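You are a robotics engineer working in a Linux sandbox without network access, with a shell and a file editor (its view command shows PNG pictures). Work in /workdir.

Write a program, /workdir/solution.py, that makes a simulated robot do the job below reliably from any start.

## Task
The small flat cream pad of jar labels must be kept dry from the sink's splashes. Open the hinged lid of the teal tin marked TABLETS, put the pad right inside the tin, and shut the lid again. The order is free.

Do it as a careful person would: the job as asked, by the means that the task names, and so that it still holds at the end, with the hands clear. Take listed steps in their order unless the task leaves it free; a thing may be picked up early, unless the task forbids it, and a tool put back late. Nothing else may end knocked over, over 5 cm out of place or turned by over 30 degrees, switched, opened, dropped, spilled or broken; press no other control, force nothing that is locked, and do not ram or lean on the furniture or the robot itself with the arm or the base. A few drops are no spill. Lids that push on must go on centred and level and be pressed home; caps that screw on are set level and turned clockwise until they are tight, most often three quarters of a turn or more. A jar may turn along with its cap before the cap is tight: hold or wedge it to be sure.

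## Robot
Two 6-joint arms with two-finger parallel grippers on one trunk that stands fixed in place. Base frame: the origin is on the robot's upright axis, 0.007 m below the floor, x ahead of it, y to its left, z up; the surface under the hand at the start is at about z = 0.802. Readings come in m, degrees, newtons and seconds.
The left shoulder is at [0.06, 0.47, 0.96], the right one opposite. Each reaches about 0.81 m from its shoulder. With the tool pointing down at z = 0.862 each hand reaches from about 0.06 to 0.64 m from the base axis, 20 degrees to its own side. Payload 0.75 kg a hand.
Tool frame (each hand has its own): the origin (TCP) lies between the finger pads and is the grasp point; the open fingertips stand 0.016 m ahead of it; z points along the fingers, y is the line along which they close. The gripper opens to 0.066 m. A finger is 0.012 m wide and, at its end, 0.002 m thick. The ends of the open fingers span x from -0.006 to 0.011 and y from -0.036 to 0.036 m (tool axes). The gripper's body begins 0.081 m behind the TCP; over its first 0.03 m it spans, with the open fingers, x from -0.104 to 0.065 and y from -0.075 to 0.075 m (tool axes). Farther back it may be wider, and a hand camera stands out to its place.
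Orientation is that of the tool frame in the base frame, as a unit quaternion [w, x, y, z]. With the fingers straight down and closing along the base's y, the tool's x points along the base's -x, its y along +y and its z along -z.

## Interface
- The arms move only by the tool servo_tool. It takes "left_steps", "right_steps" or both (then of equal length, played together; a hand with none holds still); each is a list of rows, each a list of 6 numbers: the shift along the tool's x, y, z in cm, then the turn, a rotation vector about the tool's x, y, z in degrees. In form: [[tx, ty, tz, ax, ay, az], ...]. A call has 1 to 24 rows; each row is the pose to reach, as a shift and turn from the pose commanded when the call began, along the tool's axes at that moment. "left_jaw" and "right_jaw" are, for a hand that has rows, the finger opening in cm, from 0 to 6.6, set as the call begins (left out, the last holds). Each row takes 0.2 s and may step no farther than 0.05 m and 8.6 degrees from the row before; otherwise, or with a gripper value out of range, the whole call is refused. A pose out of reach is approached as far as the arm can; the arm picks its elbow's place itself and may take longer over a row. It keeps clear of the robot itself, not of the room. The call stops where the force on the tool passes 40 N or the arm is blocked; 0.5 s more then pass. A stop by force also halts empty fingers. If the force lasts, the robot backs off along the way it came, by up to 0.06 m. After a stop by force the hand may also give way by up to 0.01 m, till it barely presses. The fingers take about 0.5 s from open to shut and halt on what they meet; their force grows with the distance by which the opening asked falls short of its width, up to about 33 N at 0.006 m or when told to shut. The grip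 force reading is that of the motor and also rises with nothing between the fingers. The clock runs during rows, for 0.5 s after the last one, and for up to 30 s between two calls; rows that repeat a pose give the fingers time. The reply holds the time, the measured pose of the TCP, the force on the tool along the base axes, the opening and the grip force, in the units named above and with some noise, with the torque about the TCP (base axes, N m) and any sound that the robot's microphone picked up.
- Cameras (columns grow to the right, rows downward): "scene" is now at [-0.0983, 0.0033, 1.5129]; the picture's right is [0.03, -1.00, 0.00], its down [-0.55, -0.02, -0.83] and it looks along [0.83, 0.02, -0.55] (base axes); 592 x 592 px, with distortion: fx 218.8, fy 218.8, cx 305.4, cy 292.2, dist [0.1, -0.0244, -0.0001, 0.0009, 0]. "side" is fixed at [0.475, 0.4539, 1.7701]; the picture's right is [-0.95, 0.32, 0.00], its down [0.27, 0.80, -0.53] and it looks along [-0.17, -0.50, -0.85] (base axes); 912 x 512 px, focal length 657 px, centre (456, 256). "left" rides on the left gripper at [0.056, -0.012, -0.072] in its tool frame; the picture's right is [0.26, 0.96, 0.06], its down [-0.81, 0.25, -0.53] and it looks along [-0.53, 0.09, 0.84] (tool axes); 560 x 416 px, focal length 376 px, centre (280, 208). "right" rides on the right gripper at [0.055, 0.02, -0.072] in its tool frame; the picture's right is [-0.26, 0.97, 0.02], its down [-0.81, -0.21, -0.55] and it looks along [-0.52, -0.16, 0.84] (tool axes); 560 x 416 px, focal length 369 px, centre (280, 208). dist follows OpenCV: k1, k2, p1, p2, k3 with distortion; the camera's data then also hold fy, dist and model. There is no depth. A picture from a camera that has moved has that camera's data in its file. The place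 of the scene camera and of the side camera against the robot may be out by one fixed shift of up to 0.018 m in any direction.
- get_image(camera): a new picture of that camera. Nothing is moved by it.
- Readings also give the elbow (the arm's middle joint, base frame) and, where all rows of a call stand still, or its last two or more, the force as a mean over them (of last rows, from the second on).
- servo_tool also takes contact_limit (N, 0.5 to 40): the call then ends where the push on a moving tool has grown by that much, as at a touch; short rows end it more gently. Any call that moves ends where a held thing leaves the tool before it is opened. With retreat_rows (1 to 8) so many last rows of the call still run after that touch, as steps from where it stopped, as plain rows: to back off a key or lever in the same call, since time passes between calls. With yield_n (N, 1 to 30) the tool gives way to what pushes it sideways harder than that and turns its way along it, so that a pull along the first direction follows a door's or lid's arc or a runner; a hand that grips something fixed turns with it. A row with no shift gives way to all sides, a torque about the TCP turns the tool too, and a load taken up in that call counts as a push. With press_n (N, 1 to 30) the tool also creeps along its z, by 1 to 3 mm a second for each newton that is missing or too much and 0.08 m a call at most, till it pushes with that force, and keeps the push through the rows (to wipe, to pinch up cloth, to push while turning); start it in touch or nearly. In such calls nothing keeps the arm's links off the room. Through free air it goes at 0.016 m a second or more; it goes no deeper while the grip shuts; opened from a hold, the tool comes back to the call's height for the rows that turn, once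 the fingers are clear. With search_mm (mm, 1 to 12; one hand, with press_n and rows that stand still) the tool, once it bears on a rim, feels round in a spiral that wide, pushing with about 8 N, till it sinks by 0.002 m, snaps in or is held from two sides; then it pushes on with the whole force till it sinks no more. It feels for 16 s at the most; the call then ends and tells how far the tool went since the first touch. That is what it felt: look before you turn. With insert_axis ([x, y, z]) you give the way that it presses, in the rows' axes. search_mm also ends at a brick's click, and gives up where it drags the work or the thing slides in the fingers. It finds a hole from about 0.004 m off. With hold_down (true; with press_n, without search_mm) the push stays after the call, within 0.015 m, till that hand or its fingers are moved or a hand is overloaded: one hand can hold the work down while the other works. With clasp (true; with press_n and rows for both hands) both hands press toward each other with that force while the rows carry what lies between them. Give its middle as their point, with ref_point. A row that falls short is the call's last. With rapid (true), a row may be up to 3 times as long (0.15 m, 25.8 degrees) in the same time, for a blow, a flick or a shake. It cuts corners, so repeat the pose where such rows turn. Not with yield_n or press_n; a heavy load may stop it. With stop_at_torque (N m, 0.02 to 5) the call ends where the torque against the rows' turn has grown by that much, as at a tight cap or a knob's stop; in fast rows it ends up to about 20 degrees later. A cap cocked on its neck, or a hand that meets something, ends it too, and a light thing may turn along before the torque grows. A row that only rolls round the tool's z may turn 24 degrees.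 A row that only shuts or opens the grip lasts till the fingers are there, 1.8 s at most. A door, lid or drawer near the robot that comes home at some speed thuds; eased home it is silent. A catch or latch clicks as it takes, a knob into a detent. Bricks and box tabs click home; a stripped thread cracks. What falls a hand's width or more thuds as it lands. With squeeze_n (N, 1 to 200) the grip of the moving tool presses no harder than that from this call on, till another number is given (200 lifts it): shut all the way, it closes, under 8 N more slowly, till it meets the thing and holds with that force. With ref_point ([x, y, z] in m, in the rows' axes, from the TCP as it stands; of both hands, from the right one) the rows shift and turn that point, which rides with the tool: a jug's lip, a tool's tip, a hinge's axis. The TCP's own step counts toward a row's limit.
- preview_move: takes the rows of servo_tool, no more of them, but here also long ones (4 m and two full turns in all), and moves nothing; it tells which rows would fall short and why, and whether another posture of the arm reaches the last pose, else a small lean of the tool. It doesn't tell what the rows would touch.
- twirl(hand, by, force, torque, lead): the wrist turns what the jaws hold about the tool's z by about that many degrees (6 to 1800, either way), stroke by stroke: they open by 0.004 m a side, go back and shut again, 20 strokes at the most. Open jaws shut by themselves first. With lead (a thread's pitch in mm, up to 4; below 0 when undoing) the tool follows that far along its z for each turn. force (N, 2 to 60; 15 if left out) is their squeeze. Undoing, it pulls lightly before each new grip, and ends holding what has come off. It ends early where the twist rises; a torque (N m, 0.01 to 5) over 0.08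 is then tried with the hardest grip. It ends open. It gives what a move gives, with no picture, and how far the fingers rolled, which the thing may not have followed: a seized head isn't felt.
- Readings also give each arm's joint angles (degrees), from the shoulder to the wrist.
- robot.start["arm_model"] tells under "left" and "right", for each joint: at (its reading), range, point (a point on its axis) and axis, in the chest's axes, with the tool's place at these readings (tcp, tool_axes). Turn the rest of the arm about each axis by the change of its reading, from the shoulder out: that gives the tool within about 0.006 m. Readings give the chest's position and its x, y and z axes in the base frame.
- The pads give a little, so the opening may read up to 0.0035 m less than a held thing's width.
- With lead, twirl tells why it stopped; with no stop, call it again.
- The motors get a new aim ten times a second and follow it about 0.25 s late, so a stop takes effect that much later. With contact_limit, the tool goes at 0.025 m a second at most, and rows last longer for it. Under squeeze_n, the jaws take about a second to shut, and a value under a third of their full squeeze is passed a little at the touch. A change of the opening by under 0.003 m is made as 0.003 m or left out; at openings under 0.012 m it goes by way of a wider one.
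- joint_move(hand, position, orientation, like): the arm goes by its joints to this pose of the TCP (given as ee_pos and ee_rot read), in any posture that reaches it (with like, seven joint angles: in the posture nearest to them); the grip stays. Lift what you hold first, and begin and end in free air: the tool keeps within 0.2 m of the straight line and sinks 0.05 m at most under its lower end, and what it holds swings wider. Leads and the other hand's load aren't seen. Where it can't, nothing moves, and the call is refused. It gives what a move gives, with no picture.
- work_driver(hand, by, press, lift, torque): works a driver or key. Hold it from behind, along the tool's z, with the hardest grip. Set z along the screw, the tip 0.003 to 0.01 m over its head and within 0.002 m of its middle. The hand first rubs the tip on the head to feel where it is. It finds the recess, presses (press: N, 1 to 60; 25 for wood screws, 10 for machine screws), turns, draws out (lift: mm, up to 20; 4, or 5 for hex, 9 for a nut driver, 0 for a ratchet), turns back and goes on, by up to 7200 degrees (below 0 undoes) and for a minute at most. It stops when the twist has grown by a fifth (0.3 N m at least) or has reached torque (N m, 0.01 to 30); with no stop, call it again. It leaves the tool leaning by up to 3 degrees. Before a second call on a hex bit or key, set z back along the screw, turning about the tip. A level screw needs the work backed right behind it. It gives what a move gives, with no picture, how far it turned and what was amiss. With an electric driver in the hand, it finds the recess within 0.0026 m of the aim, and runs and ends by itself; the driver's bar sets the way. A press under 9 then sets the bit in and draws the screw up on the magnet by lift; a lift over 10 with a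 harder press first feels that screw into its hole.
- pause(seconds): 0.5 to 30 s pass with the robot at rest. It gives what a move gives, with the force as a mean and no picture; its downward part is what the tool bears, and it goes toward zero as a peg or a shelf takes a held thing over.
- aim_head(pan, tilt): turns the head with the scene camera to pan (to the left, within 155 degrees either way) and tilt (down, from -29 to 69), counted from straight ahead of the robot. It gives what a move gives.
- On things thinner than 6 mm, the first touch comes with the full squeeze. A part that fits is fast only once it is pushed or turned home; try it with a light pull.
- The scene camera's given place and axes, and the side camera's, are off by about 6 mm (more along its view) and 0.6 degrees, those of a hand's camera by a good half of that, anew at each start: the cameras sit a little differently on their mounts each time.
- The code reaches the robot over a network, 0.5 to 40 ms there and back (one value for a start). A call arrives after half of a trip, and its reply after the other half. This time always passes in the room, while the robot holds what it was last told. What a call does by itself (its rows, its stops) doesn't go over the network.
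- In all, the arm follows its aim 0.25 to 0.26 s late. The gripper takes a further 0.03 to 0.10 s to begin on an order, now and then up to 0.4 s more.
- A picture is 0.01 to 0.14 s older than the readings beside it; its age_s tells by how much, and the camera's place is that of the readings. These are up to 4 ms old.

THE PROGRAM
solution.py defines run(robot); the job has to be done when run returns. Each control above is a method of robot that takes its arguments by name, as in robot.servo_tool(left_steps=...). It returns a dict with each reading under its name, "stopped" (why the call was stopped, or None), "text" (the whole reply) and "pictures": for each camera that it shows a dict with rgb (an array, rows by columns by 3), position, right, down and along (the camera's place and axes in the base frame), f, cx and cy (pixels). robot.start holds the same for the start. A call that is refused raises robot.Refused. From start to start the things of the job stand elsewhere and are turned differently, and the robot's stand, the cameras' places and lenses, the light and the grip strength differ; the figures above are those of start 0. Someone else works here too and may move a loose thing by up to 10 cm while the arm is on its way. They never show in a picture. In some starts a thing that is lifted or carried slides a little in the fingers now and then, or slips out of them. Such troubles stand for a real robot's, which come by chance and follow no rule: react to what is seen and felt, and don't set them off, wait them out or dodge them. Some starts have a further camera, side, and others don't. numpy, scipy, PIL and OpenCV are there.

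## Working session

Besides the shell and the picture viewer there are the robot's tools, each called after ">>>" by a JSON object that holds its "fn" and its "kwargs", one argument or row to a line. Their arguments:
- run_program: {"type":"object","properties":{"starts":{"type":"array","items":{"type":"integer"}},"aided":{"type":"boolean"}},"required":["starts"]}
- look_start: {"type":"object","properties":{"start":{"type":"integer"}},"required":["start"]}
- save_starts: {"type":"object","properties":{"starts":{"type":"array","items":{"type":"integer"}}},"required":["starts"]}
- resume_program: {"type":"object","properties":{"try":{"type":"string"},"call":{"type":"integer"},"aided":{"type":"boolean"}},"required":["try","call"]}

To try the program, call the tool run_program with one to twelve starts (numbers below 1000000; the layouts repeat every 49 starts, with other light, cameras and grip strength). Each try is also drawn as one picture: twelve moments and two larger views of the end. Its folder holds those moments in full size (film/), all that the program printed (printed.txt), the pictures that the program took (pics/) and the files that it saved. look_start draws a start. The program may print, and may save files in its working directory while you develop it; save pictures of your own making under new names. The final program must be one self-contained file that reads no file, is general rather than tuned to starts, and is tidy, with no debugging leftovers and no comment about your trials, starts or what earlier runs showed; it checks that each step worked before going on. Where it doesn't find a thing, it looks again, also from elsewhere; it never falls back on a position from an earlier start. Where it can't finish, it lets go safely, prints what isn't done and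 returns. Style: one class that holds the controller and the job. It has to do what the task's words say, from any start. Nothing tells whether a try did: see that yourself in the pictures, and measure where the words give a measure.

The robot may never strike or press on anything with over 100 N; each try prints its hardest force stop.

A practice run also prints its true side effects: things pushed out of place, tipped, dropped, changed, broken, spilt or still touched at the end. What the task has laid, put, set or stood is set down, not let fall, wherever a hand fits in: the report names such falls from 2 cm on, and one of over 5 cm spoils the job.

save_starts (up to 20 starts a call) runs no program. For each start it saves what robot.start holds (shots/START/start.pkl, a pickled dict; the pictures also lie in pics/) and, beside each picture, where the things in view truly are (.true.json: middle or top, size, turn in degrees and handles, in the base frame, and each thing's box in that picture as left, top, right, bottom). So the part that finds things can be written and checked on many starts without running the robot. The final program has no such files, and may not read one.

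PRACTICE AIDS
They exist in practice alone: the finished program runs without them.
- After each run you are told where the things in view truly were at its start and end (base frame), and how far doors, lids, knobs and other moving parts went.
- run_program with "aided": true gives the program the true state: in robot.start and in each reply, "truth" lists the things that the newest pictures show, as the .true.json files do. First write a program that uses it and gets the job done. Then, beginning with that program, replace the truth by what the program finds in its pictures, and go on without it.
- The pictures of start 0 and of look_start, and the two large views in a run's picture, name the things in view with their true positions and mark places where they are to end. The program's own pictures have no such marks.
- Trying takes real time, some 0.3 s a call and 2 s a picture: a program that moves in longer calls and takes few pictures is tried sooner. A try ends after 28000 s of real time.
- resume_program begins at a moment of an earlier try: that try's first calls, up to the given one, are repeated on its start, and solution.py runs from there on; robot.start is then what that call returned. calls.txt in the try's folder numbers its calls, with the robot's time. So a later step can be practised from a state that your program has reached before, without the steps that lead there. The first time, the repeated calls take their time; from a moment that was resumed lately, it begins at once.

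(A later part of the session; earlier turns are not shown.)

```bash
cd /workdir && ls && wc -l src/* && cat src/a_head.py
```

```text
__pycache__
e.py
fits.txt
mk.sh
off.sh
pics
runs
shots
solution.py
src
start0
tools
v
  325 src/a_head.py
  166 src/b_arm.py
  421 src/c_vision.py
  143 src/d_plan.py
  309 src/e_lid.py
  188 src/f_pad.py
  115 src/g_job.py
 1667 total
"""Open the TABLETS tin, lay the pad of jar labels in it and shut the lid.

Lengths are in metres and angles in radians. Frames are 4 x 4 matrices in the
base frame; the helpers work on whole arrays of them.
"""
from contextlib import suppress
from itertools import product

import cv2
import numpy as np
from scipy.spatial.transform import Rotation

DEG = np.pi / 180
HANDS = ("left", "right")
SIDE = {"left": 1, "right": -1}
OTHER = {"left": "right", "right": "left"}
UP = np.array([0.0, 0.0, 1.0])

UPPER_ARM, FOREARM, HAND_LENGTH, ARM_CRANK = 0.30594, 0.3, 0.1998, 11.31 * DEG
JOINT_LOW = np.array([-100, -60, 36, -168, 15, -168]) * DEG
JOINT_HIGH = np.array([100, 78, 160, 168, 122, 168]) * DEG
JOINT_DRIFT = np.array([0.6, 0.7, 0.8, 1.2, 1.2, 1.5]) * DEG
JOINT_STIFFNESS = np.array([185, 230, 380, 42, 150, 15])
JAW_OPEN, JAW_LOOSE, JAW_SLIDING, FINGERTIP = 0.066, 0.062, 0.032, 0.016
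SQUEEZE, CLAMP_FORCE, SLIDING_FORCE = 12, 9, 12
# At these tilts a fingertip meets an upright wall with its pad, which grips, and not with its smooth end.
CLAMP_TILTS = 0.7, 0.78

TIN_DEPTH, TIN_WIDTH, TIN_HEIGHT, TIN_WALL = 0.110, 0.150, 0.050, 0.003
HINGE = (-0.057, 0.0, 0.051)
LID_EDGE, TAB_END, TAB_WIDTH, LID_THICKNESS = 0.113, 0.126, 0.030, 0.005
TAB_OVERHANG = HINGE[0] + TAB_END - TIN_DEPTH / 2
LID_RESTING, LID_AJAR, LID_OPEN = 1.3 * DEG, 2.5 * DEG, 98 * DEG
TABLETS_TOP, CLAMP_HEIGHT, CARRYING_HEIGHT = 0.019, 0.040, 0.062
PAD_SIZE = np.array([0.080, 0.055, 0.006])
TRANSFER_RANGE = np.array([1, 1.0, 0.028, 0.02, 0.04, np.pi, 0.42, 0.5, 1])
# The bounds of the counter, the sink, the tap, the fryer and its handles, from between its dials.
ROOM = [((-0.6, -2, -1), (1, 1, 0)),
        ((-0.36, -2, 0), (0.3, -0.255, 0.03)),
        ((-0.04, -0.86, 0), (0.3, -0.47, 0.5)),
        ((-0.022, -0.185, 0), (0.28, 0.185, 0.305)),
        ((-0.087, -0.101, 0.04), (0, -0.074, 0.14)),
        ((-0.087, 0.074, 0.04), (0, 0.101, 0.14))]
# What may stand between a camera and the tin: the sink's rim and the fryer's handles.
SCREENS = [((-0.29, -0.3, 0), (-0.03, -0.266, 0.029)), *ROOM[4:]]
# Where the tin has room to turn, and where it stands before the sink's rim.
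TURNING_SPOT, RIM_SPOT = (-0.19, -0.15), (-0.19, -0.209)
# Where the pad is easy to take, and the ways for the tin to face so that its lid isn't in the pad's way.
PAD_SPOT, FACINGS = (-0.18, 0.08), np.array([50, 100, 160]) * DEG
TRUNK = (-0.4, -0.3, 0), (0.05, 0.3, 1.7)

# Places in the vector of estimates: joint offsets, camera mounts, the counter's
# height, the lid's angle, each thing's x, y and yaw, and the pad's height, pitch and roll.
OFFSETS = {"left": slice(0, 6), "right": slice(6, 12)}
MOUNT = {"left": slice(12, 18), "right": slice(18, 24), "scene": slice(24, 30)}
COUNTER, LID = 30, 31
PLACE = {"tin": slice(32, 35), "pad": slice(35, 38), "fryer": slice(38, 41)}
POISE, UNKNOWNS = slice(41, 44), 44
FLAT, TILTED = (0.0001, 0.001, 0.001), (0.004, 0.08, 0.08)


def columns(array):
    """An array split along its last axis."""
    return np.moveaxis(array, -1, 0)


def turn(axis, angle):
    """Frames turned about the x, y or z axis (0, 1, 2)."""
    angle = np.asarray(angle, float)
    i, j = (axis + 1) % 3, (axis + 2) % 3
    frame = np.tile(np.eye(4), angle.shape + (1, 1))
    frame[..., i, i] = frame[..., j, j] = np.cos(angle)
    frame[..., j, i], frame[..., i, j] = np.sin(angle), -np.sin(angle)
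    return frame


def shift(x=0.0, y=0.0, z=0.0):
    """Frames shifted by x, y and z."""
    offset = np.stack(np.broadcast_arrays(x, y, z), -1)
    frame = np.tile(np.eye(4), offset.shape[:-1] + (1, 1))
    frame[..., :3, 3] = offset
    return frame


def displaced(motion):
    """The frame that a shift and a rotation vector make."""
    frame = shift(*motion[:3])
    frame[:3, :3] = Rotation.from_rotvec(motion[3:]).as_matrix()
    return frame


def carry(frame, points):
    """Points given in a frame, in that frame's parent."""
    return points @ np.swapaxes(frame[..., :3, :3], -1, -2) + frame[..., None, :3, 3]


def distance(a, b):
    """The shift and the angle between frames."""
    trace = (a[..., :3, :3] * b[..., :3, :3]).sum((-1, -2))
    return (np.linalg.norm(a[..., :3, 3] - b[..., :3, 3], axis=-1),
            np.arccos(np.clip((trace - 1) / 2, -1, 1)))


def placing(frame):
    """The x, y and yaw of frames."""
    return frame[..., 0, 3], frame[..., 1, 3], np.arctan2(frame[..., 1, 0], frame[..., 0, 0])


def pointing(heading, tilt, roll=0.0):
    """A tool that points down, tilted towards a heading and rolled about itself."""
    return turn(2, heading) @ turn(1, np.pi - tilt) @ turn(2, roll)


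def shoulder(hand):
    return np.array([0.06, 0.47 * SIDE[hand], 0.96])


def forearm(hand, q):
    """The frame at the wrist, with z along the forearm."""
    return (shift(*shoulder(hand)) @ turn(2, q[..., 0]) @ turn(1, q[..., 1])
            @ shift(z=UPPER_ARM) @ turn(1, q[..., 2]) @ shift(z=FOREARM))


def forward(hand, q):
    """The tool's frame at these joint angles."""
    return (forearm(hand, q) @ turn(2, q[..., 3]) @ turn(1, q[..., 4])
            @ turn(2, q[..., 5]) @ shift(z=HAND_LENGTH))


def inverse(hand, tool):
    """The joint angles for a tool frame; out of reach, the elbow comes out straight."""
    x, y, z = columns(tool[..., :3, 3] - tool[..., :3, 2] * HAND_LENGTH - shoulder(hand))
    cosine = (x * x + y * y + z * z - UPPER_ARM ** 2 - FOREARM ** 2) / (2 * UPPER_ARM * FOREARM)
    elbow = np.arccos(np.clip(cosine, -1, 1))
    lean = (np.arctan2(np.hypot(x, y), z)
            - np.arctan2(FOREARM * np.sin(elbow), UPPER_ARM + FOREARM * np.cos(elbow)))
    waist = np.arctan2(y, x)
    m = turn(1, -lean - elbow) @ turn(2, -waist) @ tool
    return np.stack([waist, lean, elbow, np.arctan2(m[..., 1, 2], m[..., 0, 2]),
                     np.arccos(np.clip(m[..., 2, 2], -1, 1)),
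                     np.arctan2(m[..., 2, 1], -m[..., 2, 0])], -1)


def home(hand):
    """Joint angles that keep an arm clear of the counter and out of the head's view of it."""
    return inverse(hand, shift(0.25, 0.45 * SIDE[hand], 1.16) @ pointing(0, 0))


def deflection(q, point, force):
    """How far the joints' aim must lead them for a point of the tool to exert a force."""
    places = carry(forward("left", q + 1e-5 * np.eye(7, 6)), point[None])[:, 0]
    return (places[:6] - places[6]) @ force / 1e-5 / JOINT_STIFFNESS


def subdivide(path, step, angle):
    """A joint path of one or both arms with rows added, so that the tools' steps keep within the limits."""
    rows = [path[0]]
    for a, b in zip(path, path[1:]):
        fine = forward("left", np.linspace(a, b, 13))
        moved, turned = distance(fine[:-1], fine[1:])
        count = 12 * max(moved.max() / step, turned.max() / angle, np.abs(b - a).max() / 18 / angle)
        rows.extend(np.linspace(a, b, int(count) + 2)[1:])
    return np.array(rows)


def slab(x0, x1, y, levels, radius=0.0):
    """The corners of a rounded block; levels are pairs of a height and an inset."""
    angle = np.linspace(0, np.pi / 2, 4 if radius > 0.003 else 2)
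    return np.array([[cx + sx * (radius - inset) * np.cos(a),
                      sy * (y - radius + (radius - inset) * np.sin(a)), z]
                     for z, inset in levels for cx, sx in ((x0 + radius, -1), (x1 - radius, 1))
                     for sy in (-1, 1) for a in (angle if radius else [0])])


BODY_CORNERS = slab(-TIN_DEPTH / 2, TIN_DEPTH / 2, TIN_WIDTH / 2,
                    [(0, 0.002), (0.002, 0), (TIN_HEIGHT, 0)], 0.007)
LID_CORNERS = slab(0.001, LID_EDGE, TIN_WIDTH / 2 + 0.001,
                   [(-0.0005, 0.0015), (0.001, 0), (0.0038, 0), (0.0053, 0.0015)], 0.002)
TAB_CORNERS = slab(LID_EDGE - 0.001, TAB_END, TAB_WIDTH / 2,
                   [(0.001, 0.001), (0.002, 0), (0.0035, 0), (0.0045, 0.001)], 0.0015)
LABEL_CORNERS = slab(TIN_DEPTH / 2, TIN_DEPTH / 2 + 0.0007, 0.060, [(0.008, 0), (0.034, 0)])
ROD_CORNERS = slab(-0.002, 0.0015, 0.045, [(-0.0015, 0.001), (-0.0005, 0), (0.001, 0), (0.002, 0.001)], 0.001)
COUNTER_CORNERS = slab(-0.274, 0.33, 0.228, [(-0.03, 0), (0, 0)]) - [0, 0.034, 0]
FRYER_CORNERS = np.vstack([slab(-0.021, 0.28, 0.185, [(0, 0), (0.2, 0)], 0.015),
                           slab(0.019, 0.28, 0.185, [(0.292, 0), (0.305, 0.012)], 0.015)])
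PAD_CORNERS = slab(-PAD_SIZE[0] / 2, PAD_SIZE[0] / 2, PAD_SIZE[1] / 2, [(0, 0), (PAD_SIZE[2], 0)])
# The outer edge of the red border that is printed on the pad.
BORDER_CORNERS = np.array([[-1, -1, 1], [-1, 1, 1], [1, 1, 1], [1, -1, 1]]) * [0.0363, 0.0234, PAD_SIZE[2]]
# A finger's cross-sections at its tip, in its middle and at its root; y counts from its pad.
FINGER = np.array([[[-1.6, 0.4, 16], [-1.5, 1.0, 16], [8.4, 2.0, 16], [8.4, 0.5, 16]],
                   [[-14.5, 3.9, -20], [-12, 17, -20], [15.5, 17.8, -20], [18.5, 2.7, -20]],
                   [[-31, 6, -66], [-28, 29, -66], [28, 29, -66], [31, 6, -66]]]) / 1000
FINGER_PAD = np.linspace(*np.linspace(FINGER[:2, 0], FINGER[:2, 3], 5, axis=1), 48).reshape(-1, 3)


def fingers(jaw, sections=3):
    """The corners of both fingers in the tool's frame."""
    corners = FINGER[:sections].reshape(-1, 3) + [0, jaw / 2, 0]
    return [corners, corners * [1, -1, 1]]


def lowest(points, axis=2):
    """The point that lies least far along an axis."""
    return np.take_along_axis(points, points[..., axis].argmin(-1)[..., None, None], -2)[..., 0, :]


def mirrored(points, side):
    """A finger's points on the tool's positive or negative side."""
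    return points * np.stack(np.broadcast_arrays(1, side, 1), -1)[..., None, :]


def standing(tool):
    """Tools shifted so that the fingertips' lowest corners lie either side of the origin."""
    return shift(*columns(-lowest(carry(tool, FINGER[0] * [1, 0, 1])))) @ tool


def grid(xs, ys, zs, radius):
    """Balls (x, y, z, radius) on a grid given in millimetres."""
    return np.array([[x, y, z, radius] for x in xs for y in ys for z in zs]) / 1000


def finger_balls():
    """Points all over one finger, closer together towards its tip."""
    heights = np.array([16, 13, 10, 6, 2, -3, -9, -16, -24, -33, -43, -54, -66]) / 1000
    corners = np.array([[[np.interp(z, FINGER[::-1, 0, 2], FINGER[::-1, corner, axis])
                          for axis in range(3)] for corner in range(4)] for z in heights])
    middles = (corners + np.roll(corners, 1, 1))[:, 1::2] / 2
    points = np.concatenate([corners, middles], 1).reshape(-1, 3)
    return np.c_[points, 0.06 * (0.006 - points[:, 2]).clip(0)]


FINGER_BALLS = finger_balls()
HAND_BALLS = np.vstack([
    grid((-17, 5, 27), (-67, -45, -22, 0, 22, 45, 67), (-89, -112), 15),
    grid((0,), (-20, 20), (-62,), 20),
    grid((-96, -76, -56, -38), (-14, 14), (-94, -114, -134), 15),
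    grid((-60, -30), (0,), (-150,), 26),
    grid((54,), (-14, 20), (-78, -96), 21),
    grid((0,), (0,), (-135, -165, -200), 44)])
FOREARM_BALLS = grid((0,), (0,), range(-40, -301, -40), 42)
PAD_BALLS = grid((-36, -18, 18, 36), (-23, 0, 23), (3,), 6)


def arm_balls(hand, q, jaw):
    """The centres and radii of balls that cover the fingers, the hand and the forearm."""
    finger = FINGER_BALLS + [0, jaw / 2, 0, 0]
    balls = np.vstack([finger, finger * [1, -1, 1, 1], HAND_BALLS])
    return (np.concatenate([carry(forward(hand, q), balls[:, :3]),
                            carry(forearm(hand, q), FOREARM_BALLS[:, :3])], -2),
            np.r_[balls[:, 3], FOREARM_BALLS[:, 3]])


def block(frame, low, high):
    """A box with these bounds in a frame, as its own frame and half its size."""
    low, high = np.array(low), np.array(high)
    return frame @ shift(*(low + high) / 2), (high - low) / 2


def box_corners(box):
    return carry(box[0], slab(-1, 1, 1, [(-1, 0), (1, 0)]) * box[1])


def gap(points, box):
    """The distance of points from a box, negative inside it."""
    into, half = np.float32(np.linalg.inv(box[0]))[..., :3, :], np.float32(box[1])
    local = into[..., :3] @ np.swapaxes(np.float32(points), -1, -2) + into[..., 3:]
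    outside = np.abs(local) - half[:, None]
    return np.sqrt((np.maximum(outside, 0) ** 2).sum(-2)) + np.minimum(outside.max(-2), 0)


def clearance(balls, boxes):
    """The least distance between balls and boxes."""
    centres, radii = map(np.float32, balls)
    return np.min([(gap(centres, box) - radii).min(-1) for box in boxes], 0)


def apart(balls, others):
    """The least distance between two sets of balls, from every other one of them."""
    (a, radii), (b, other_radii) = ((np.float32(c[..., ::2, :]), r[::2]) for c, r in (balls, others))
    squares = (a ** 2).sum(-1)[..., None] + (b ** 2).sum(-1) - 2 * a @ b.T
    return ((np.sqrt(squares.clip(0)) - np.float32(other_radii)).min(-1) - radii).min(-1)


def under_lid(points):
    """How far points in the lid's frame lie within the outline of the lid and its tab."""
    x, y = points[..., 0], np.abs(points[..., 1])
    return np.maximum(np.minimum(LID_EDGE - x, TIN_WIDTH / 2 - y), np.minimum(TAB_END - x, TAB_WIDTH / 2 - y))


def ease(q):
    """How far joint angles are within their limits."""
    return np.minimum(q - JOINT_LOW, JOINT_HIGH - q).min(-1)


def forgotten(doubt, index, spread):
    """A covariance in which some unknowns are known only to the given spread."""
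    doubt, index = doubt.copy(), np.r_[index]
    doubt[index] = doubt[:, index] = 0
    doubt[index, index] = np.square(spread)
    return doubt


def raised(x):
    """Whether some estimates have the pad off the counter: in, on or against the tin."""
    return bool(x[POISE][0] > 0.002)


def ink(rgb):
    """How clearly each pixel lies on a thin red line; over one if it does."""
    red, green, _ = columns(np.log(cv2.GaussianBlur(np.float32(rgb), (0, 0), 0.7) + 20))
    darker, redder = (cv2.morphologyEx(image, cv2.MORPH_BLACKHAT, np.ones((9, 9))) for image in (green, green - red))
    return np.minimum(darker / 0.1, redder / 0.04) * (green + darker > 3.9)


def sample(image, pixels):
    """An image's values at fractional pixels; NaN outside it."""
    grid = pixels.reshape(len(pixels), -1, 2).astype(np.float32)
    values = cv2.remap(image, grid, None, cv2.INTER_LINEAR, borderValue=(np.nan,) * 4)
    return values.reshape(pixels.shape[:-1] + image.shape[2:])


class Trouble(Exception):
    """A step didn't work."""
```

```bash
cd /workdir && cat src/c_vision.py
```

```text
    # ---------------------------------------------------------------- seeing

    @staticmethod
    def camera_frame(picture):
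        frame = np.eye(4)
        frame[:3] = np.transpose([picture[key] for key in ("right", "down", "along", "position")])
        return frame

    def take(self, camera):
        """A new picture, with the state of the hand that took it."""
        view = dict(self.robot.get_image(camera=camera)["pictures"][camera], camera=camera)
        if camera in HANDS:
            view.update(joints=self.read_joints(camera), jaw=self.jaw(camera))
        return view

    def view_tool(self, view, x):
        return forward(view["camera"], view["joints"] + x[OFFSETS[view["camera"]]])

    def eye(self, view, x):
        """The true frame of the camera."""
        camera = view["camera"]
        error = displaced(x[MOUNT[camera]])
        if camera in HANDS:
            return self.view_tool(view, x) @ self.bracket[camera] @ error
        return self.camera_frame(view) @ error

    def project(self, view, x, points):
        """The pixels of points, and their depths."""
        local = carry(np.linalg.inv(self.eye(view, x)), points)
        depth = np.maximum(local[:, 2:], 0.005)
        plane = local[:, :2] / depth
        if view.get("dist") is not None:
            k1, k2 = view["dist"][:2]
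            r2 = np.minimum((plane ** 2).sum(1, keepdims=True), 3)
            plane = plane * (1 + k1 * r2 + k2 * r2 ** 2)
        focal = [view["f"], view.get("fy") or view["f"]]
        return plane * focal + [view["cx"], view["cy"]], depth[:, 0]

    def frame(self, thing, x=None):
        """The frame in the middle of a thing's underside."""
        x = self.x if x is None else x
        px, py, yaw = columns(x[..., PLACE[thing]])
        frame = shift(px, py, x[..., COUNTER]) @ turn(2, yaw)
        height, pitch, roll = columns(x[..., POISE])
        return frame @ shift(z=height) @ turn(1, pitch) @ turn(0, roll) if thing == "pad" else frame

    def lid_frame(self, angle, x=None):
        return self.frame("tin", x) @ shift(*HINGE) @ turn(1, -np.asarray(angle))

    def lid_up(self):
        return bool(self.x[LID] > 60 * DEG)

    def parts(self, thing, view, x):
        """The corners of each convex part of a thing."""
        if thing == "fingers":
            return [carry(self.view_tool(view, x), part) for part in fingers(view["jaw"], 2)]
        frame = self.frame(thing, x)
        if thing == "fryer":
            return [carry(frame, COUNTER_CORNERS), carry(frame, FRYER_CORNERS)]
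        if thing == "pad":
            return [carry(frame, PAD_CORNERS[4:]), carry(frame, BORDER_CORNERS)]
        lid = self.lid_frame(x[..., LID], x)
        return [carry(frame, BODY_CORNERS), carry(lid, LID_CORNERS), carry(lid, TAB_CORNERS),
                carry(frame, LABEL_CORNERS), carry(lid, ROD_CORNERS)]

    def features(self, thing, view, x):
        """The parts that show: each with its kind of likeness and the parts that may cover it."""
        if thing == "pad":
            return [(0, 0, []), (1, 1, [])][:1 + (raised(x) and view["camera"] in HANDS)]
        if thing != "tin":
            return [(0, 0, [1]), (1, 0, [0])]
        eye = (np.linalg.inv(self.frame("tin", x)) @ self.eye(view, x))[:3, 3]
        features = [(0, 0, [1, 2]), (1, 0, [0, 2]), (2, 1, [])]
        if eye[0] > TIN_DEPTH / 2 + 0.15 * np.linalg.norm(eye):
            features.append((3, 2, [1, 2]))
        if eye[0] < HINGE[0] - eye[2] * max(0.15, np.sin(x[LID] - 1)) and view["camera"] in HANDS:
            features.append((4, 1, []))
        return features

    def screens(self, thing, view, x):
        """The boxes that stand between the camera and a thing."""
        fixed = [block(self.frame("fryer"), *bounds) for bounds in SCREENS]
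        boxes = {"pad": fixed + self.open_tin(), "tin": fixed}
        rays = np.linspace(self.parts(thing, view, x)[0], self.eye(view, x)[:3, 3], 200)[8:].reshape(-1, 3)
        return [box for box in boxes.get(thing, []) if gap(rays, box).min() < 0.001]

    def hidden(self, view, screens):
        """The pixels that the arms and some boxes cover."""
        mask = np.zeros(view["rgb"].shape[:2], np.uint8)
        covers = [box_corners(box) for box in screens]
        if view["camera"] in HANDS:
            covers += [carry(self.view_tool(view, self.x), part) for part in fingers(view["jaw"])]
        for corners in covers:
            pixels, depth = self.project(view, self.x, corners)
            if depth.max() > 0.01:
                cv2.fillConvexPoly(mask, cv2.convexHull(pixels.clip(-4000, 4000).astype(np.int32)), 1)
        for hand in set(HANDS) - {view["camera"]}:
            centres, radii = arm_balls(hand, self.joints(hand), self.jaw(hand))
            for pixel, depth, radius in zip(*self.project(view, self.x, centres), radii):
                if depth > radius + 0.02:
                    cv2.circle(mask, tuple(pixel.astype(int)), int(view["f"] * (radius + 0.004) / depth), 1, -1)
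        return cv2.dilate(mask, np.ones((11, 11) if view["camera"] in HANDS else (3, 3))) > 0

    def likeness(self, thing, view, screens):
        """Images that step down by about one where a part of the thing ends; NaN where it is hidden."""
        smooth = cv2.GaussianBlur(view["rgb"].astype(np.float32), (0, 0), 0.7)
        red, green, blue = columns(smooth)
        cyan = 0.6 * green + 0.4 * blue
        teal = np.clip((cyan - red) / (cyan + red + 25), -0.04, 0.2) / 0.1
        brass = np.clip((red - blue) / (red + blue + 20), -0.1, 1) / 0.25
        cream = np.log(red + 20) / 0.6
        dark = -np.log(red + green + blue + 30) / 0.5
        likeness = np.dstack([teal, brass, cream] if thing == "tin" else [cream if thing == "pad" else dark] * 3)
        if thing == "pad":
            likeness[..., 1] = cv2.dilate(ink(view["rgb"]), np.ones((3, 3))).clip(0, 2) / 2
        if thing != "fingers":
            likeness[self.hidden(view, screens)] = np.nan
        return likeness

    def outline(self, thing, view, x):
        """Points on the parts' outlines: weights of the corners, pixels, outward normals and kinds."""
        parts = self.parts(thing, view, x)
        pixels, depth = self.project(view, x, np.vstack(parts))
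        first = np.cumsum([0] + [len(part) for part in parts])
        hulls = [a + cv2.convexHull(pixels[a:b].astype(np.float32), returnPoints=False).ravel()
                 for a, b in zip(first, first[1:])]
        sides = [pixels[np.roll(hull, -1)] - pixels[hull] for hull in hulls]
        lengths = [np.hypot(*side.T) + 1e-9 for side in sides]
        outward = [side[:, ::-1] * [1, -1] / length[:, None] for side, length in zip(sides, lengths)]
        spacing = 4 if view["camera"] in HANDS or thing == "fryer" else 1.5
        found = []
        for part, kind, covers in self.features(thing, view, x):
            counts = np.minimum(lengths[part] / spacing + 0.4, 80).astype(int)
            side = np.repeat(np.arange(len(counts)), counts)
            along = np.concatenate([(np.arange(count) + 0.5) / count for count in counts])
            a, b = hulls[part][side], np.roll(hulls[part], -1)[side]
            points, normals = pixels[a] + along[:, None] * sides[part][side], outward[part][side]
            keep = np.minimum(depth[a], depth[b]) > 0.01
            if thing == "fingers":
                keep &= np.minimum(a % 8, b % 8) < 4
            for other in covers:
                beyond = (points + 0.5 * spacing * normals)[:, None] - pixels[hulls[other]]
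                keep &= (beyond * outward[other]).sum(-1).max(1) > 0.3 * spacing
            share = (along * depth[a] / (along * depth[a] + (1 - along) * depth[b]))[:, None]
            weights = (1 - share) * np.eye(len(pixels))[a] + share * np.eye(len(pixels))[b]
            found.append((weights[keep], points[keep], normals[keep], np.full(keep.sum(), kind)))
        return [np.concatenate(column) for column in zip(*found)]

    def slopes(self, thing, view, x, weights):
        """How the outline's pixels move with each unknown."""
        def pixels(state):
            return self.project(view, state, weights @ np.vstack(self.parts(thing, view, state)))[0]

        camera = view["camera"]
        used = np.r_[MOUNT[camera], OFFSETS.get(camera, slice(0, 0)), COUNTER, POISE if thing == "pad" else LID,
                     PLACE.get(thing, slice(0, 0))]
        slopes, points = np.zeros((len(weights), 2, UNKNOWNS)), pixels(x)
        for i in used:
            slopes[:, :, i] = (pixels(x + 1e-5 * np.eye(UNKNOWNS)[i]) - points) / 1e-5
        return slopes

    def coarse_match(self, likeness, points, normals, kinds, slopes, doubt):
        """The likely change of the unknowns that lays the outline best on the picture."""
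        values, vectors = np.linalg.eigh(doubt)
        root = vectors * np.sqrt(values.clip(0))
        _, sizes, modes = np.linalg.svd((slopes @ root).reshape(-1, UNKNOWNS), full_matrices=False)
        basis = root @ modes[:7].T
        motion = np.float32(slopes @ basis).reshape(-1, basis.shape[1])
        blur = np.clip(sizes[0] / np.sqrt(len(points)) / 4, 0.8, 9)
        best = np.zeros((1, basis.shape[1]), np.float32)
        for spread in (1.4, 0.6, 0.35, 0.2, 0.1):
            smooth = cv2.GaussianBlur(likeness, (0, 0), blur / 2)
            trials = best[self.random.integers(len(best), size=1000)]
            trials[20:] += spread * self.random.normal(size=trials[20:].shape)
            moved = points + (trials @ motion.T).reshape(len(trials), -1, 2)
            steps = sample(smooth, moved - blur * normals) - sample(smooth, moved + blur * normals)
            steps = np.nan_to_num(steps[:, np.arange(len(points)), kinds]).clip(-1, 1)
            best = trials[np.argsort(0.002 * (trials ** 2).sum(1) - steps.mean(1))[:6]]
            blur = max(0.8, 0.7 * blur)
        return basis @ best[0]

    @staticmethod
    def edges(colour, likeness, points, normals, kinds, reach):
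        """The way along each normal to the thing's edge, and how clear that edge is."""
        way, rows = np.arange(-reach - 3, reach + 3.1, 0.5), np.arange(len(points))
        across = normals[:, None, None, ::-1] * [1, -1] * np.array([[-1], [0], [1]])
        grid = points[:, None, None] + way[:, None, None] * normals[:, None, None] + across
        colours, likes = sample(colour, grid).mean(2), sample(likeness, grid).mean(2)[rows, :, kinds]
        contrast = np.nan_to_num(np.linalg.norm(colours[:, 8:-4] - colours[:, 4:-8], axis=-1))
        score = contrast * np.nan_to_num(likes[:, :-12] - likes[:, 12:]).clip(0, 1)
        peak = score[:, 1:-1].argmax(1) + 1
        a, b, c = (contrast[rows, peak + k] for k in (-1, 0, 1))
        fraction = np.clip(0.5 * (a - c) / np.minimum(a - 2 * b + c, -1e-6), -1, 1)
        strength = score[rows, peak]
        return way[6:-6][peak] + 0.5 * fraction, np.minimum(strength / 20, 1) * (strength > 3)

    def match(self, thing, view, prior, doubt):
        """Fit the thing's outline to a picture: the share that fits, the estimate and its doubt."""
        likeness, colour = self.likeness(thing, view, self.screens(thing, view, prior)), view["rgb"].astype(np.float32)
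        if thing in ("fingers", "tin"):
            colour = 16 * np.sqrt(colour + (4 if thing == "fingers" else 20))
        x, information = prior.copy(), np.linalg.inv(doubt)
        for reach in (0, 8, 5, 3, 3) if view["camera"] in HANDS else (0, 2, 2, 1.5):
            outline = self.outline(thing, view, x)
            seen = np.isfinite(sample(likeness, outline[1])[:, 0]) if len(outline[1]) else np.zeros(0)
            if seen.sum() < 16:
                return 0.0, prior, doubt
            weights, points, normals, kinds = (column[seen] for column in outline)
            slopes = self.slopes(thing, view, x, weights)
            places = self.pad_edges(view, x, weights, points, normals) if thing == "pad" else points[None]
            if not reach:
                few = np.arange(0, len(points), len(points) // 100 + 1)
                x += self.coarse_match(likeness, places[np.arange(len(few)) % len(places), few],
                                       normals[few], kinds[few], slopes[few], doubt)
                continue
            gaps, clarity = np.stack([self.edges(colour, likeness, at, normals, kinds, reach) for at in places], 1)
            slope = np.einsum("na,nak->nk", normals, slopes)
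            scale, change = max(0.75, reach / 3), np.zeros(UNKNOWNS)
            for _ in range(5):
                miss = (gaps - slope @ change) / scale
                weight = (0.02 if thing == "fryer" else 0.15) * clarity / (1 + miss ** 2) / scale ** 2
                weight *= np.arange(len(places))[:, None] == weight.argmax(0)
                total = information + slope.T @ (weight.sum(0)[:, None] * slope)
                change = np.linalg.solve(total, slope.T @ (weight * gaps).sum(0) - information @ (x - prior))
            x += change
        self.dbg[x.tobytes()] = (thing, view, x, points, (places + gaps[..., None] * normals).reshape(-1, 2), miss.ravel(), clarity.ravel())  # DEV
        share = ((np.abs(miss) < 1.6) * np.minimum(3 * clarity, 1)).max(0).mean()
        self.dbg[x.tobytes()] += ((x - prior) @ information @ (x - prior),)  # DEV
        if (thing == "pad" and ((x - prior) @ information @ (x - prior) > 40 or not self.pad_is_likely(view, x))
                or thing == "tin" and (self.front_votes + self.front_agrees(view, x) < 0 or self.lidless(view, x))):
            share /= 2
        return share, x, np.linalg.inv(total)

    def pad_edges(self, view, x, weights, points, normals):
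        """Where the pad may seem to end: at the edge of its top or, if its side is lit, at its foot."""
        foot = self.project(view, x, carry(self.frame("pad", x), weights @ [*PAD_CORNERS[:4], *BORDER_CORNERS]))[0]
        return np.array([points, points + normals * ((foot - points) * normals).sum(1, keepdims=True).clip(0)])

    def colours(self, thing, view, x, spots):
        """The picture's colours at spots given in a thing's frame; NaN where they are hidden."""
        image = np.float32(view["rgb"])
        image[self.hidden(view, self.screens(thing, view, x))] = np.nan
        return sample(image, self.project(view, x, carry(self.frame(thing, x), spots[:, :3]))[0])

    def pad_is_likely(self, view, x):
        """Whether the pad's top is light and not teal."""
        colours = self.colours("pad", view, x, grid(range(-30, 31, 6), range(-18, 19, 6), (6,), 0))
        red, green, _ = colours[np.isfinite(colours[:, 0])].T
        return len(red) > 0 and np.mean(red > np.maximum(max(40, 0.25 * red.max()), 0.8 * green)) > 0.8

    def lidless(self, view, x):
        """Whether tablets show in place of the lid's plain top; the open tin may have the outline of the shut one."""
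        eye = (np.linalg.inv(self.lid_frame(x[LID], x) @ shift(LID_EDGE / 2)) @ self.eye(view, x))[:3, 3]
        spots = carry(shift(*HINGE) @ turn(1, -x[LID]), grid(range(12, 102, 6), range(-63, 64, 6), (3,), 0)[:, :3])
        jumps = np.abs(np.diff(np.log(self.colours("tin", view, x, spots)[:, 0] + 20).reshape(15, -1)))
        return eye[2] > 0.3 * np.linalg.norm(eye) and (jumps > 0.3).sum() > max(20, 0.1 * np.isfinite(jumps).sum())

    def front_agrees(self, view, x):
        """Whether the label shows on the tin's front and not on its back: 1 or -1, and 0 if neither is in sight."""
        eye = (np.linalg.inv(self.frame("tin", x)) @ self.eye(view, x))[:3, 3]
        if abs(eye[0]) < TIN_DEPTH / 2 + 0.25 * np.linalg.norm(eye):
            return 0
        side = np.sign(eye[0])
        spots = grid([side * 500 * TIN_DEPTH], range(-50, 51, 4), (15, 21, 29), 0)
        red, green, _ = self.colours("tin", view, x, spots).T + 8
        cream = (red / green + red / 500).reshape(-1, 3).max(1)
        return side * np.sign(np.nanmedian(cream) - 1.2) if np.isfinite(cream).sum() >= 12 else 0

    def observe(self, thing, view, needed, guesses=None):
        """Take over the best fit of a thing if enough of its outline is there; gives that share."""
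        fits = []
        for guess in guesses or [(self.x, self.P)] * 3:
            fits.append(self.match(thing, view, *guess))
            if fits[-1][0] > (0.95 if guesses and thing == "tin" else 0.85):
                break
        share, x, doubt = max(fits, key=lambda fit: fit[0])
        self.note('observe', thing, view["camera"], share, x, [round(float(f[0]), 2) for f in fits])  # DEV
        if share >= needed:
            self.x, self.P = x, doubt
            self.front_votes += thing == "tin" and self.front_agrees(view, x)
        return share

    def search(self, thing, view, frame, low, high, screens=()):
        """The unknowns and their doubt with the thing where its hull fits best.

        Low and high bound its x, y and yaw in a frame, and the lid's angle.
        """
        size = {"fryer": 0.02, "tin": 0.007, "pad": 0.005}[thing] * view["f"]
        blur = max(1.2, size / np.linalg.norm((self.eye(view, self.x) - frame)[:3, 3]))
        likeness = cv2.GaussianBlur(self.likeness(thing, view, screens)[..., 0], (0, 0), blur / 2)
        directions = turn(2, np.arange(24) * np.pi / 12)[:, :2, 0]

        def unknowns(p):
            x = np.tile(self.x, (len(p), 1))
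            x[:, PLACE[thing]] = np.transpose(placing(frame @ shift(*p.T[:2]) @ turn(2, p[:, 2])))
            if thing == "tin":
                x[:, LID] = p[:, 3]
            if thing == "pad":
                x[:, POISE] = 0
            return x

        def rate(p):
            corners = np.concatenate(self.parts(thing, view, unknowns(p))[:2], 1)
            pixels = self.project(view, self.x, corners.reshape(-1, 3))[0].reshape(len(p), -1, 2)
            hull = np.take_along_axis(pixels, (pixels @ directions.T).argmax(1)[..., None], 1)
            sides = np.roll(hull, -1, 1) - hull
            lengths = np.linalg.norm(sides, axis=-1, keepdims=True) + 1e-6
            points = hull[:, :, None] + sides[:, :, None] * np.linspace(0.1, 0.9, 5)[:, None]
            out = blur * (sides[..., ::-1] * [1, -1] / lengths)[:, :, None]
            steps = sum(np.nan_to_num(sample(likeness, points - k * out) - sample(likeness, points + k * out))
                        .clip(-2, 2) for k in (1, 3))
            return (steps * lengths).mean(2).sum(1) / lengths.sum((1, 2))

        doubt = forgotten(self.P, PLACE[thing], [0.012, 0.012, 0.08])
        if thing == "tin":
            doubt = forgotten(doubt, LID, 0.15)
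        if thing == "pad":
            doubt = forgotten(doubt, POISE, FLAT)
        return unknowns(self.best(rate, low, high, 3000)[1][None])[0], doubt

    def loosen(self, index, spread):
        """Allow for a change of some unknowns."""
        index = np.r_[index]
        self.P[index, index] += np.square(spread)

    def suppose(self, thing, frame):
        """Take a thing to be at about this frame."""
        self.x[PLACE[thing]] = placing(frame)
        self.loosen(PLACE[thing], [0.004, 0.004, 3 * DEG])
        if thing == "pad":
            self.x[POISE] = self.poise(frame)
            self.P = forgotten(self.P, POISE, TILTED if raised(self.x) else FLAT)

    def poise(self, frame):
        """A frame's height over the counter, its pitch and its roll."""
        return frame[2, 3] - self.x[COUNTER], -np.arcsin(frame[2, 0]), np.arctan2(*frame[2, 1:3])

    def borders(self, view):
        """The frames of the pad that would explain the four-sided red lines in a picture, the best first."""
        lens = np.array([[view["f"], 0, view["cx"]], [0, view["f"], view["cy"]], [0, 0, 1.0]])
        found = []
        for line in cv2.findContours(np.uint8(ink(view["rgb"]) > 1), cv2.RETR_LIST, cv2.CHAIN_APPROX_NONE)[0]:
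            hull = np.float32(cv2.convexHull(line))
            if cv2.contourArea(hull) < 1200 or len(hull) < 5:
                continue
            for start in (0, 1):
                corners = np.roll(cv2.approxPolyN(hull, 4).reshape(4, 2), start, 0).astype(float)
                _, turns, shifts, misses = cv2.solvePnPGeneric(BORDER_CORNERS, corners, lens, None,
                                                               flags=cv2.SOLVEPNP_IPPE)
                for turned, shifted, miss in zip(turns, shifts, np.ravel(misses)):
                    pad = self.eye(view, self.x) @ displaced(np.r_[shifted, turned].ravel())
                    if miss < 6 and pad[2, 2] > 0.15 and 0.003 < self.poise(pad)[0] < 0.07:
                        found.append((miss, pad))
        return [pad for _, pad in sorted(found, key=lambda pair: pair[0])[:4]]

    def guesses(self, thing, view):
        """Search a picture for a thing anew, in each way that it may stand or lie."""
        counter, tin = self.frame("fryer"), self.frame("tin")
        if thing == "fryer":
            yield from [self.search(thing, view, shift(z=self.x[COUNTER]), (0.4, -0.3, -1), (0.9, 0.5, 1))] * 2
        elif thing == "tin":
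            yaw, swing = placing(np.linalg.inv(counter) @ tin)[2], np.pi / (2 if self.front_votes > 0 else 1)
            if self.tin_place is not None:
                yield np.where(np.arange(UNKNOWNS) == LID, LID_OPEN, self.x), forgotten(self.P, LID, 0.1)
            for low, high in ((0.35, 1.75), (0, 0.35)):
                x, doubt = self.search(thing, view, counter, (-0.28, -0.24, yaw - swing, low),
                                       (-0.05, 0.2, yaw + swing, high))
                yield x, doubt
            if self.front_votes < 1:
                yield x + np.pi * np.eye(UNKNOWNS)[PLACE[thing]][2], doubt
        else:
            for pad in self.borders(view) if view["camera"] in HANDS else ():
                x = self.x.copy()
                x[PLACE[thing]], x[POISE] = placing(pad), self.poise(pad)
                yield x, forgotten(self.P, np.r_[PLACE[thing], POISE], [0.005, 0.005, 0.05, 0.008, 0.12, 0.12])
            yield self.search(thing, view, counter, (-0.28, -0.24, 0), (-0.03, 0.2, np.pi), self.tin())

    def locate(self, thing, view):
        """Find a thing where it was or, if that fits clearly better, elsewhere. False if it isn't found."""
        needed, anew = {"fryer": (0.4, 0.4), "tin": (0.42, 0.52), "pad": (0.62, 0.73)}[thing]
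        share = thing in self.seen and self.observe(thing, view, needed)
        anew = max(anew, share + 0.12)
        if share < 0.8 and self.observe(thing, view, anew, self.guesses(thing, view)) >= anew:
            self.seen.add(thing)
            return True
        return share >= needed

    def refine(self, thing, view):
        """Refine the estimates by a picture of part of a thing. False if enough should show and doesn't fit."""
        points = self.outline(thing, view, self.x)[1]
        likeness = self.likeness(thing, view, self.screens(thing, view, self.x))
        shown = len(points) and np.isfinite(sample(likeness, points)[:, 0]).sum()
        return shown < 60 or self.observe(thing, view, 0.45) >= 0.45

    def look(self, hand, thing):
        """Take a close look at a thing just before touching it."""
        if not self.refine(thing, self.take(hand)) and thing == "pad":
            raise Trouble("the pad isn't where it was seen")

    def inspect(self, hand, thing, near=None):
        """Look at all of a thing with a hand's camera; near are the joint angles of a move planned for it."""
        for _ in range(3):
            self.travel(hand, self.viewpoint(hand, thing, self.joints(hand) if near is None else near), 0.035)
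            before, lid, view = self.frame(thing), self.x[LID], self.take(hand)
            if thing == "pad":
                self.refine("tin", view)
            if not self.locate(thing, view):
                break
            moved, turned = distance(before, self.frame(thing))
            if moved < 0.015 and abs(self.x[LID] - lid) < 15 * DEG and (turned < 8 * DEG or near is None):
                return
            if near is not None:
                break
        raise Trouble(f"the {thing} isn't where it was seen")

    def overlook(self):
        """Refine the tin's place with the head's camera, which doesn't drift as the arms' joints do."""
        for hand in HANDS:
            self.park(hand)
        self.loosen(PLACE["tin"], [0.008, 0.008, 0])
        self.refine("tin", self.take("scene"))
```

```bash
cd /workdir && cat /tmp/fr.py; echo -----; cat /tmp/a.py; echo ----; cat /tmp/e.py; echo ---; cat /tmp/sub.py; cat mk.sh off.sh
```

```text
BORDER=np.array([[-1,-1,1],[1,-1,1],[1,1,1],[-1,1,1]])*[.0365,.0236,.006]
def ink(view):
    red,green,_=columns(np.log(cv2.GaussianBlur(np.float32(view["rgb"]),(0,0),.7)+OFF))
    bh=lambda a: cv2.morphologyEx(a,cv2.MORPH_BLACKHAT,np.ones((7,7)))
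    return np.uint8((bh(green)>T1)&(bh(green-red)>T2))
def borders(job,view):
    m=ink(view); near=np.float32(cv2.dilate(m,np.ones((3,3))))
    for c in cv2.findContours(m,cv2.RETR_LIST,cv2.CHAIN_APPROX_NONE)[0]:
        hull=cv2.convexHull(c)
        if cv2.contourArea(hull)<1200 or len(hull)<5 or cv2.contourArea(c,True)>0: continue
        quad=cv2.approxPolyN(np.float32(hull),4).reshape(-1,2)[::-1]
        cover=np.nanmean(sample(near,np.linspace(quad,np.roll(quad,1,0),20)[3:-3]))
        if cover<.6: continue
        res=[]
        for k in (0,1):
            n,r,t,e=cv2.solvePnPGeneric(BORDER,np.roll(quad,k,0).astype(float),np.array([[view['f'],0,view['cx']],[0,view['f'],view['cy']],[0,0,1]]),None,flags=cv2.SOLVEPNP_IPPE)
            for a,b,c_ in zip(r,t,e):
                T=shift(*b.ravel()); T[:3,:3]=cv2.Rodrigues(a)[0]; res.append((float(c_[0]),job.eye(view,job.x)@T))
        res.sort(key=lambda r:r[0])
        if res[0][0]<1.5: yield cover,quad,res
runs=sorted(os.path.basename(os.path.dirname(f)) for f in glob.glob(f'/workdir/runs/06[345]*/states.pkl')+glob.glob(f'/workdir/runs/05[789]*/states.pkl'))
S=[]
for run in runs:
    k=0
    for job,s in states(run):
        v=s['view']
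        if s['thing']=='pad' and s['how']=='locate' and v['camera'] in HANDS:
            t=s['truth']['pad of jar labels']; tin=s['truth']['tablets tin']; c=np.array(t['centre']); z0=tin['foot_top_z'][0]
            if c[2]-z0<.008: continue
            k+=1
            if k>25: break
            Tt=shift(*tin['centre'][:2],z0)@turn(2,np.radians(tin['yaw']-90)); ct=carry(np.linalg.inv(Tt),c[None])[0]
            px=job.project(v,job.x,carry(job.frame('tin'),ct[None]))[0][0].astype(int)
            if 60<px[0]<500 and 50<px[1]<360 and not job.hidden(v,[])[px[1]-30:px[1]+30,px[0]-30:px[0]+30].any(): S.append((run,s,ct))
pickle.dump(S,open('/tmp/raised.pkl','wb'))
for OFF,T1,T2 in [(20,.1,-1),(20,.1,.04),(30,.06,.03),(30,-1,.05),(30,.04,.05),(30,.04,.02),(30,.05,.035)]:
    ims=[];ok=[];bad=0
    for run,s,ct in S:
        job.x,job.bracket,job.reading=s['x'].copy(),s['bracket'],s['reading']; v=s['view']; f=0
        for cover,quad,res in borders(job,v):
            e,T=res[0]; d=((np.linalg.inv(job.frame('tin'))@T@shift(z=.003))[:3,3]-ct)*1000
            if np.abs(d).max()<12: ok.append(d); f=1
            else: bad+=1
        if not f: im=v['rgb'][:,:,::-1].copy(); im[ink(v)>0]=(255,0,255); ims.append(im)
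    print(OFF,T1,T2,len(S),'missed',len(ims),'false',bad,np.mean(ok,0),np.std(ok,0))
sheet(ims[:12],4,.7)
-----
S=pickle.load(open('/tmp/raised.pkl','rb')); job=from_truth(0); ims=[]; ok=[]
for run,s,ct in S:
    job.x,job.P,job.bracket,job.reading,job.seen,job.front_votes=s['x'].copy(),s['P'].copy(),s['bracket'],s['reading'],set(s['seen']),s['votes']; v=s['view']
    if sys.argv[1]=='anew': job.seen.discard('pad')
    logs=[]; old=LabelsIntoTin.note
    def note(j,*a): old(j,*a); logs.append(a[-1])
    LabelsIntoTin.note=note; f=job.locate('pad',v); LabelsIntoTin.note=old
    T=job.frame('pad'); d=((np.linalg.inv(job.frame('tin'))@T@shift(z=.003))[:3,3]-ct)*1000; dt=np.arccos(T[2,2])/DEG-s['truth']['pad of jar labels'].get('tilt',0)
    if f and np.abs(d).max()<7 and abs(dt)<6: ok.append([*d,dt,max(max(l,default=0) for l in logs)])
    else:
        print(run,s['n'],f,logs,np.round(d),round(dt))
        if job.im is not None: ims.append(job.im)
print(len(ok),len(S),np.mean(ok,0),np.std(ok,0),np.sort(np.array(ok)[:,-1])[:20])
sheet(ims[:12],4,.7)
----

_bring=LabelsIntoTin.bring
def bring(job,hand,p):
    job.drops=getattr(job,'drops',0)+1
    if job.drops>1: return _bring(job,hand,p)
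    way=job.carrying(hand,p); job.check_grip(hand)
    q=inverse(hand,way); qs=np.concatenate([np.linspace(a,b,12,False) for a,b in zip(q,q[1:])])
    c=(np.linalg.inv(job.frame('tin'))@forward(hand,qs)@np.linalg.inv(job.grasping(p)))[:,:2,3]
    out=(np.abs(c)-[.055,.075]).max(1)
    want=np.random.default_rng(int(abs(job.robot.start['left_ee_pos'][0])*1e4)+SEED).uniform(-.03,.03)
    i=np.abs(out-want).argmin()
    job.line(hand,way[0],.02); job.drive({hand:qs[i%6:i+1:6]},.025)
    job.note('DROP at',round(out[i]*1000))
    job.grip(hand,JAW_OPEN,3,squeeze_n=200)
    raise Trouble('dropped')
LabelsIntoTin.bring=bring
SEED=0
---
def sub(f,a,b):
    s=open(f).read(); assert s.count(a)==1,(f,a,s.count(a)); open(f,'w').write(s.replace(a,b))
A,B,C,D,E,F,G=['/workdir/src/%s.py'%n for n in 'a_head b_arm c_vision d_plan e_lid f_pad g_job'.split()]
#!/bin/sh
cd /workdir && cat src/[a-z]_*.py tools/dev.py $1 > solution.py && python3 -m py_compile solution.py
#!/bin/sh
cd /workdir && cat src/[a-z]_*.py tools/dev.py tools/expbase.py tools/offbase.py $1 > /tmp/t_$$.py && shift && OMP_NUM_THREADS=1 OPENBLAS_NUM_THREADS=1 python3 /tmp/t_$$.py "$@"
```

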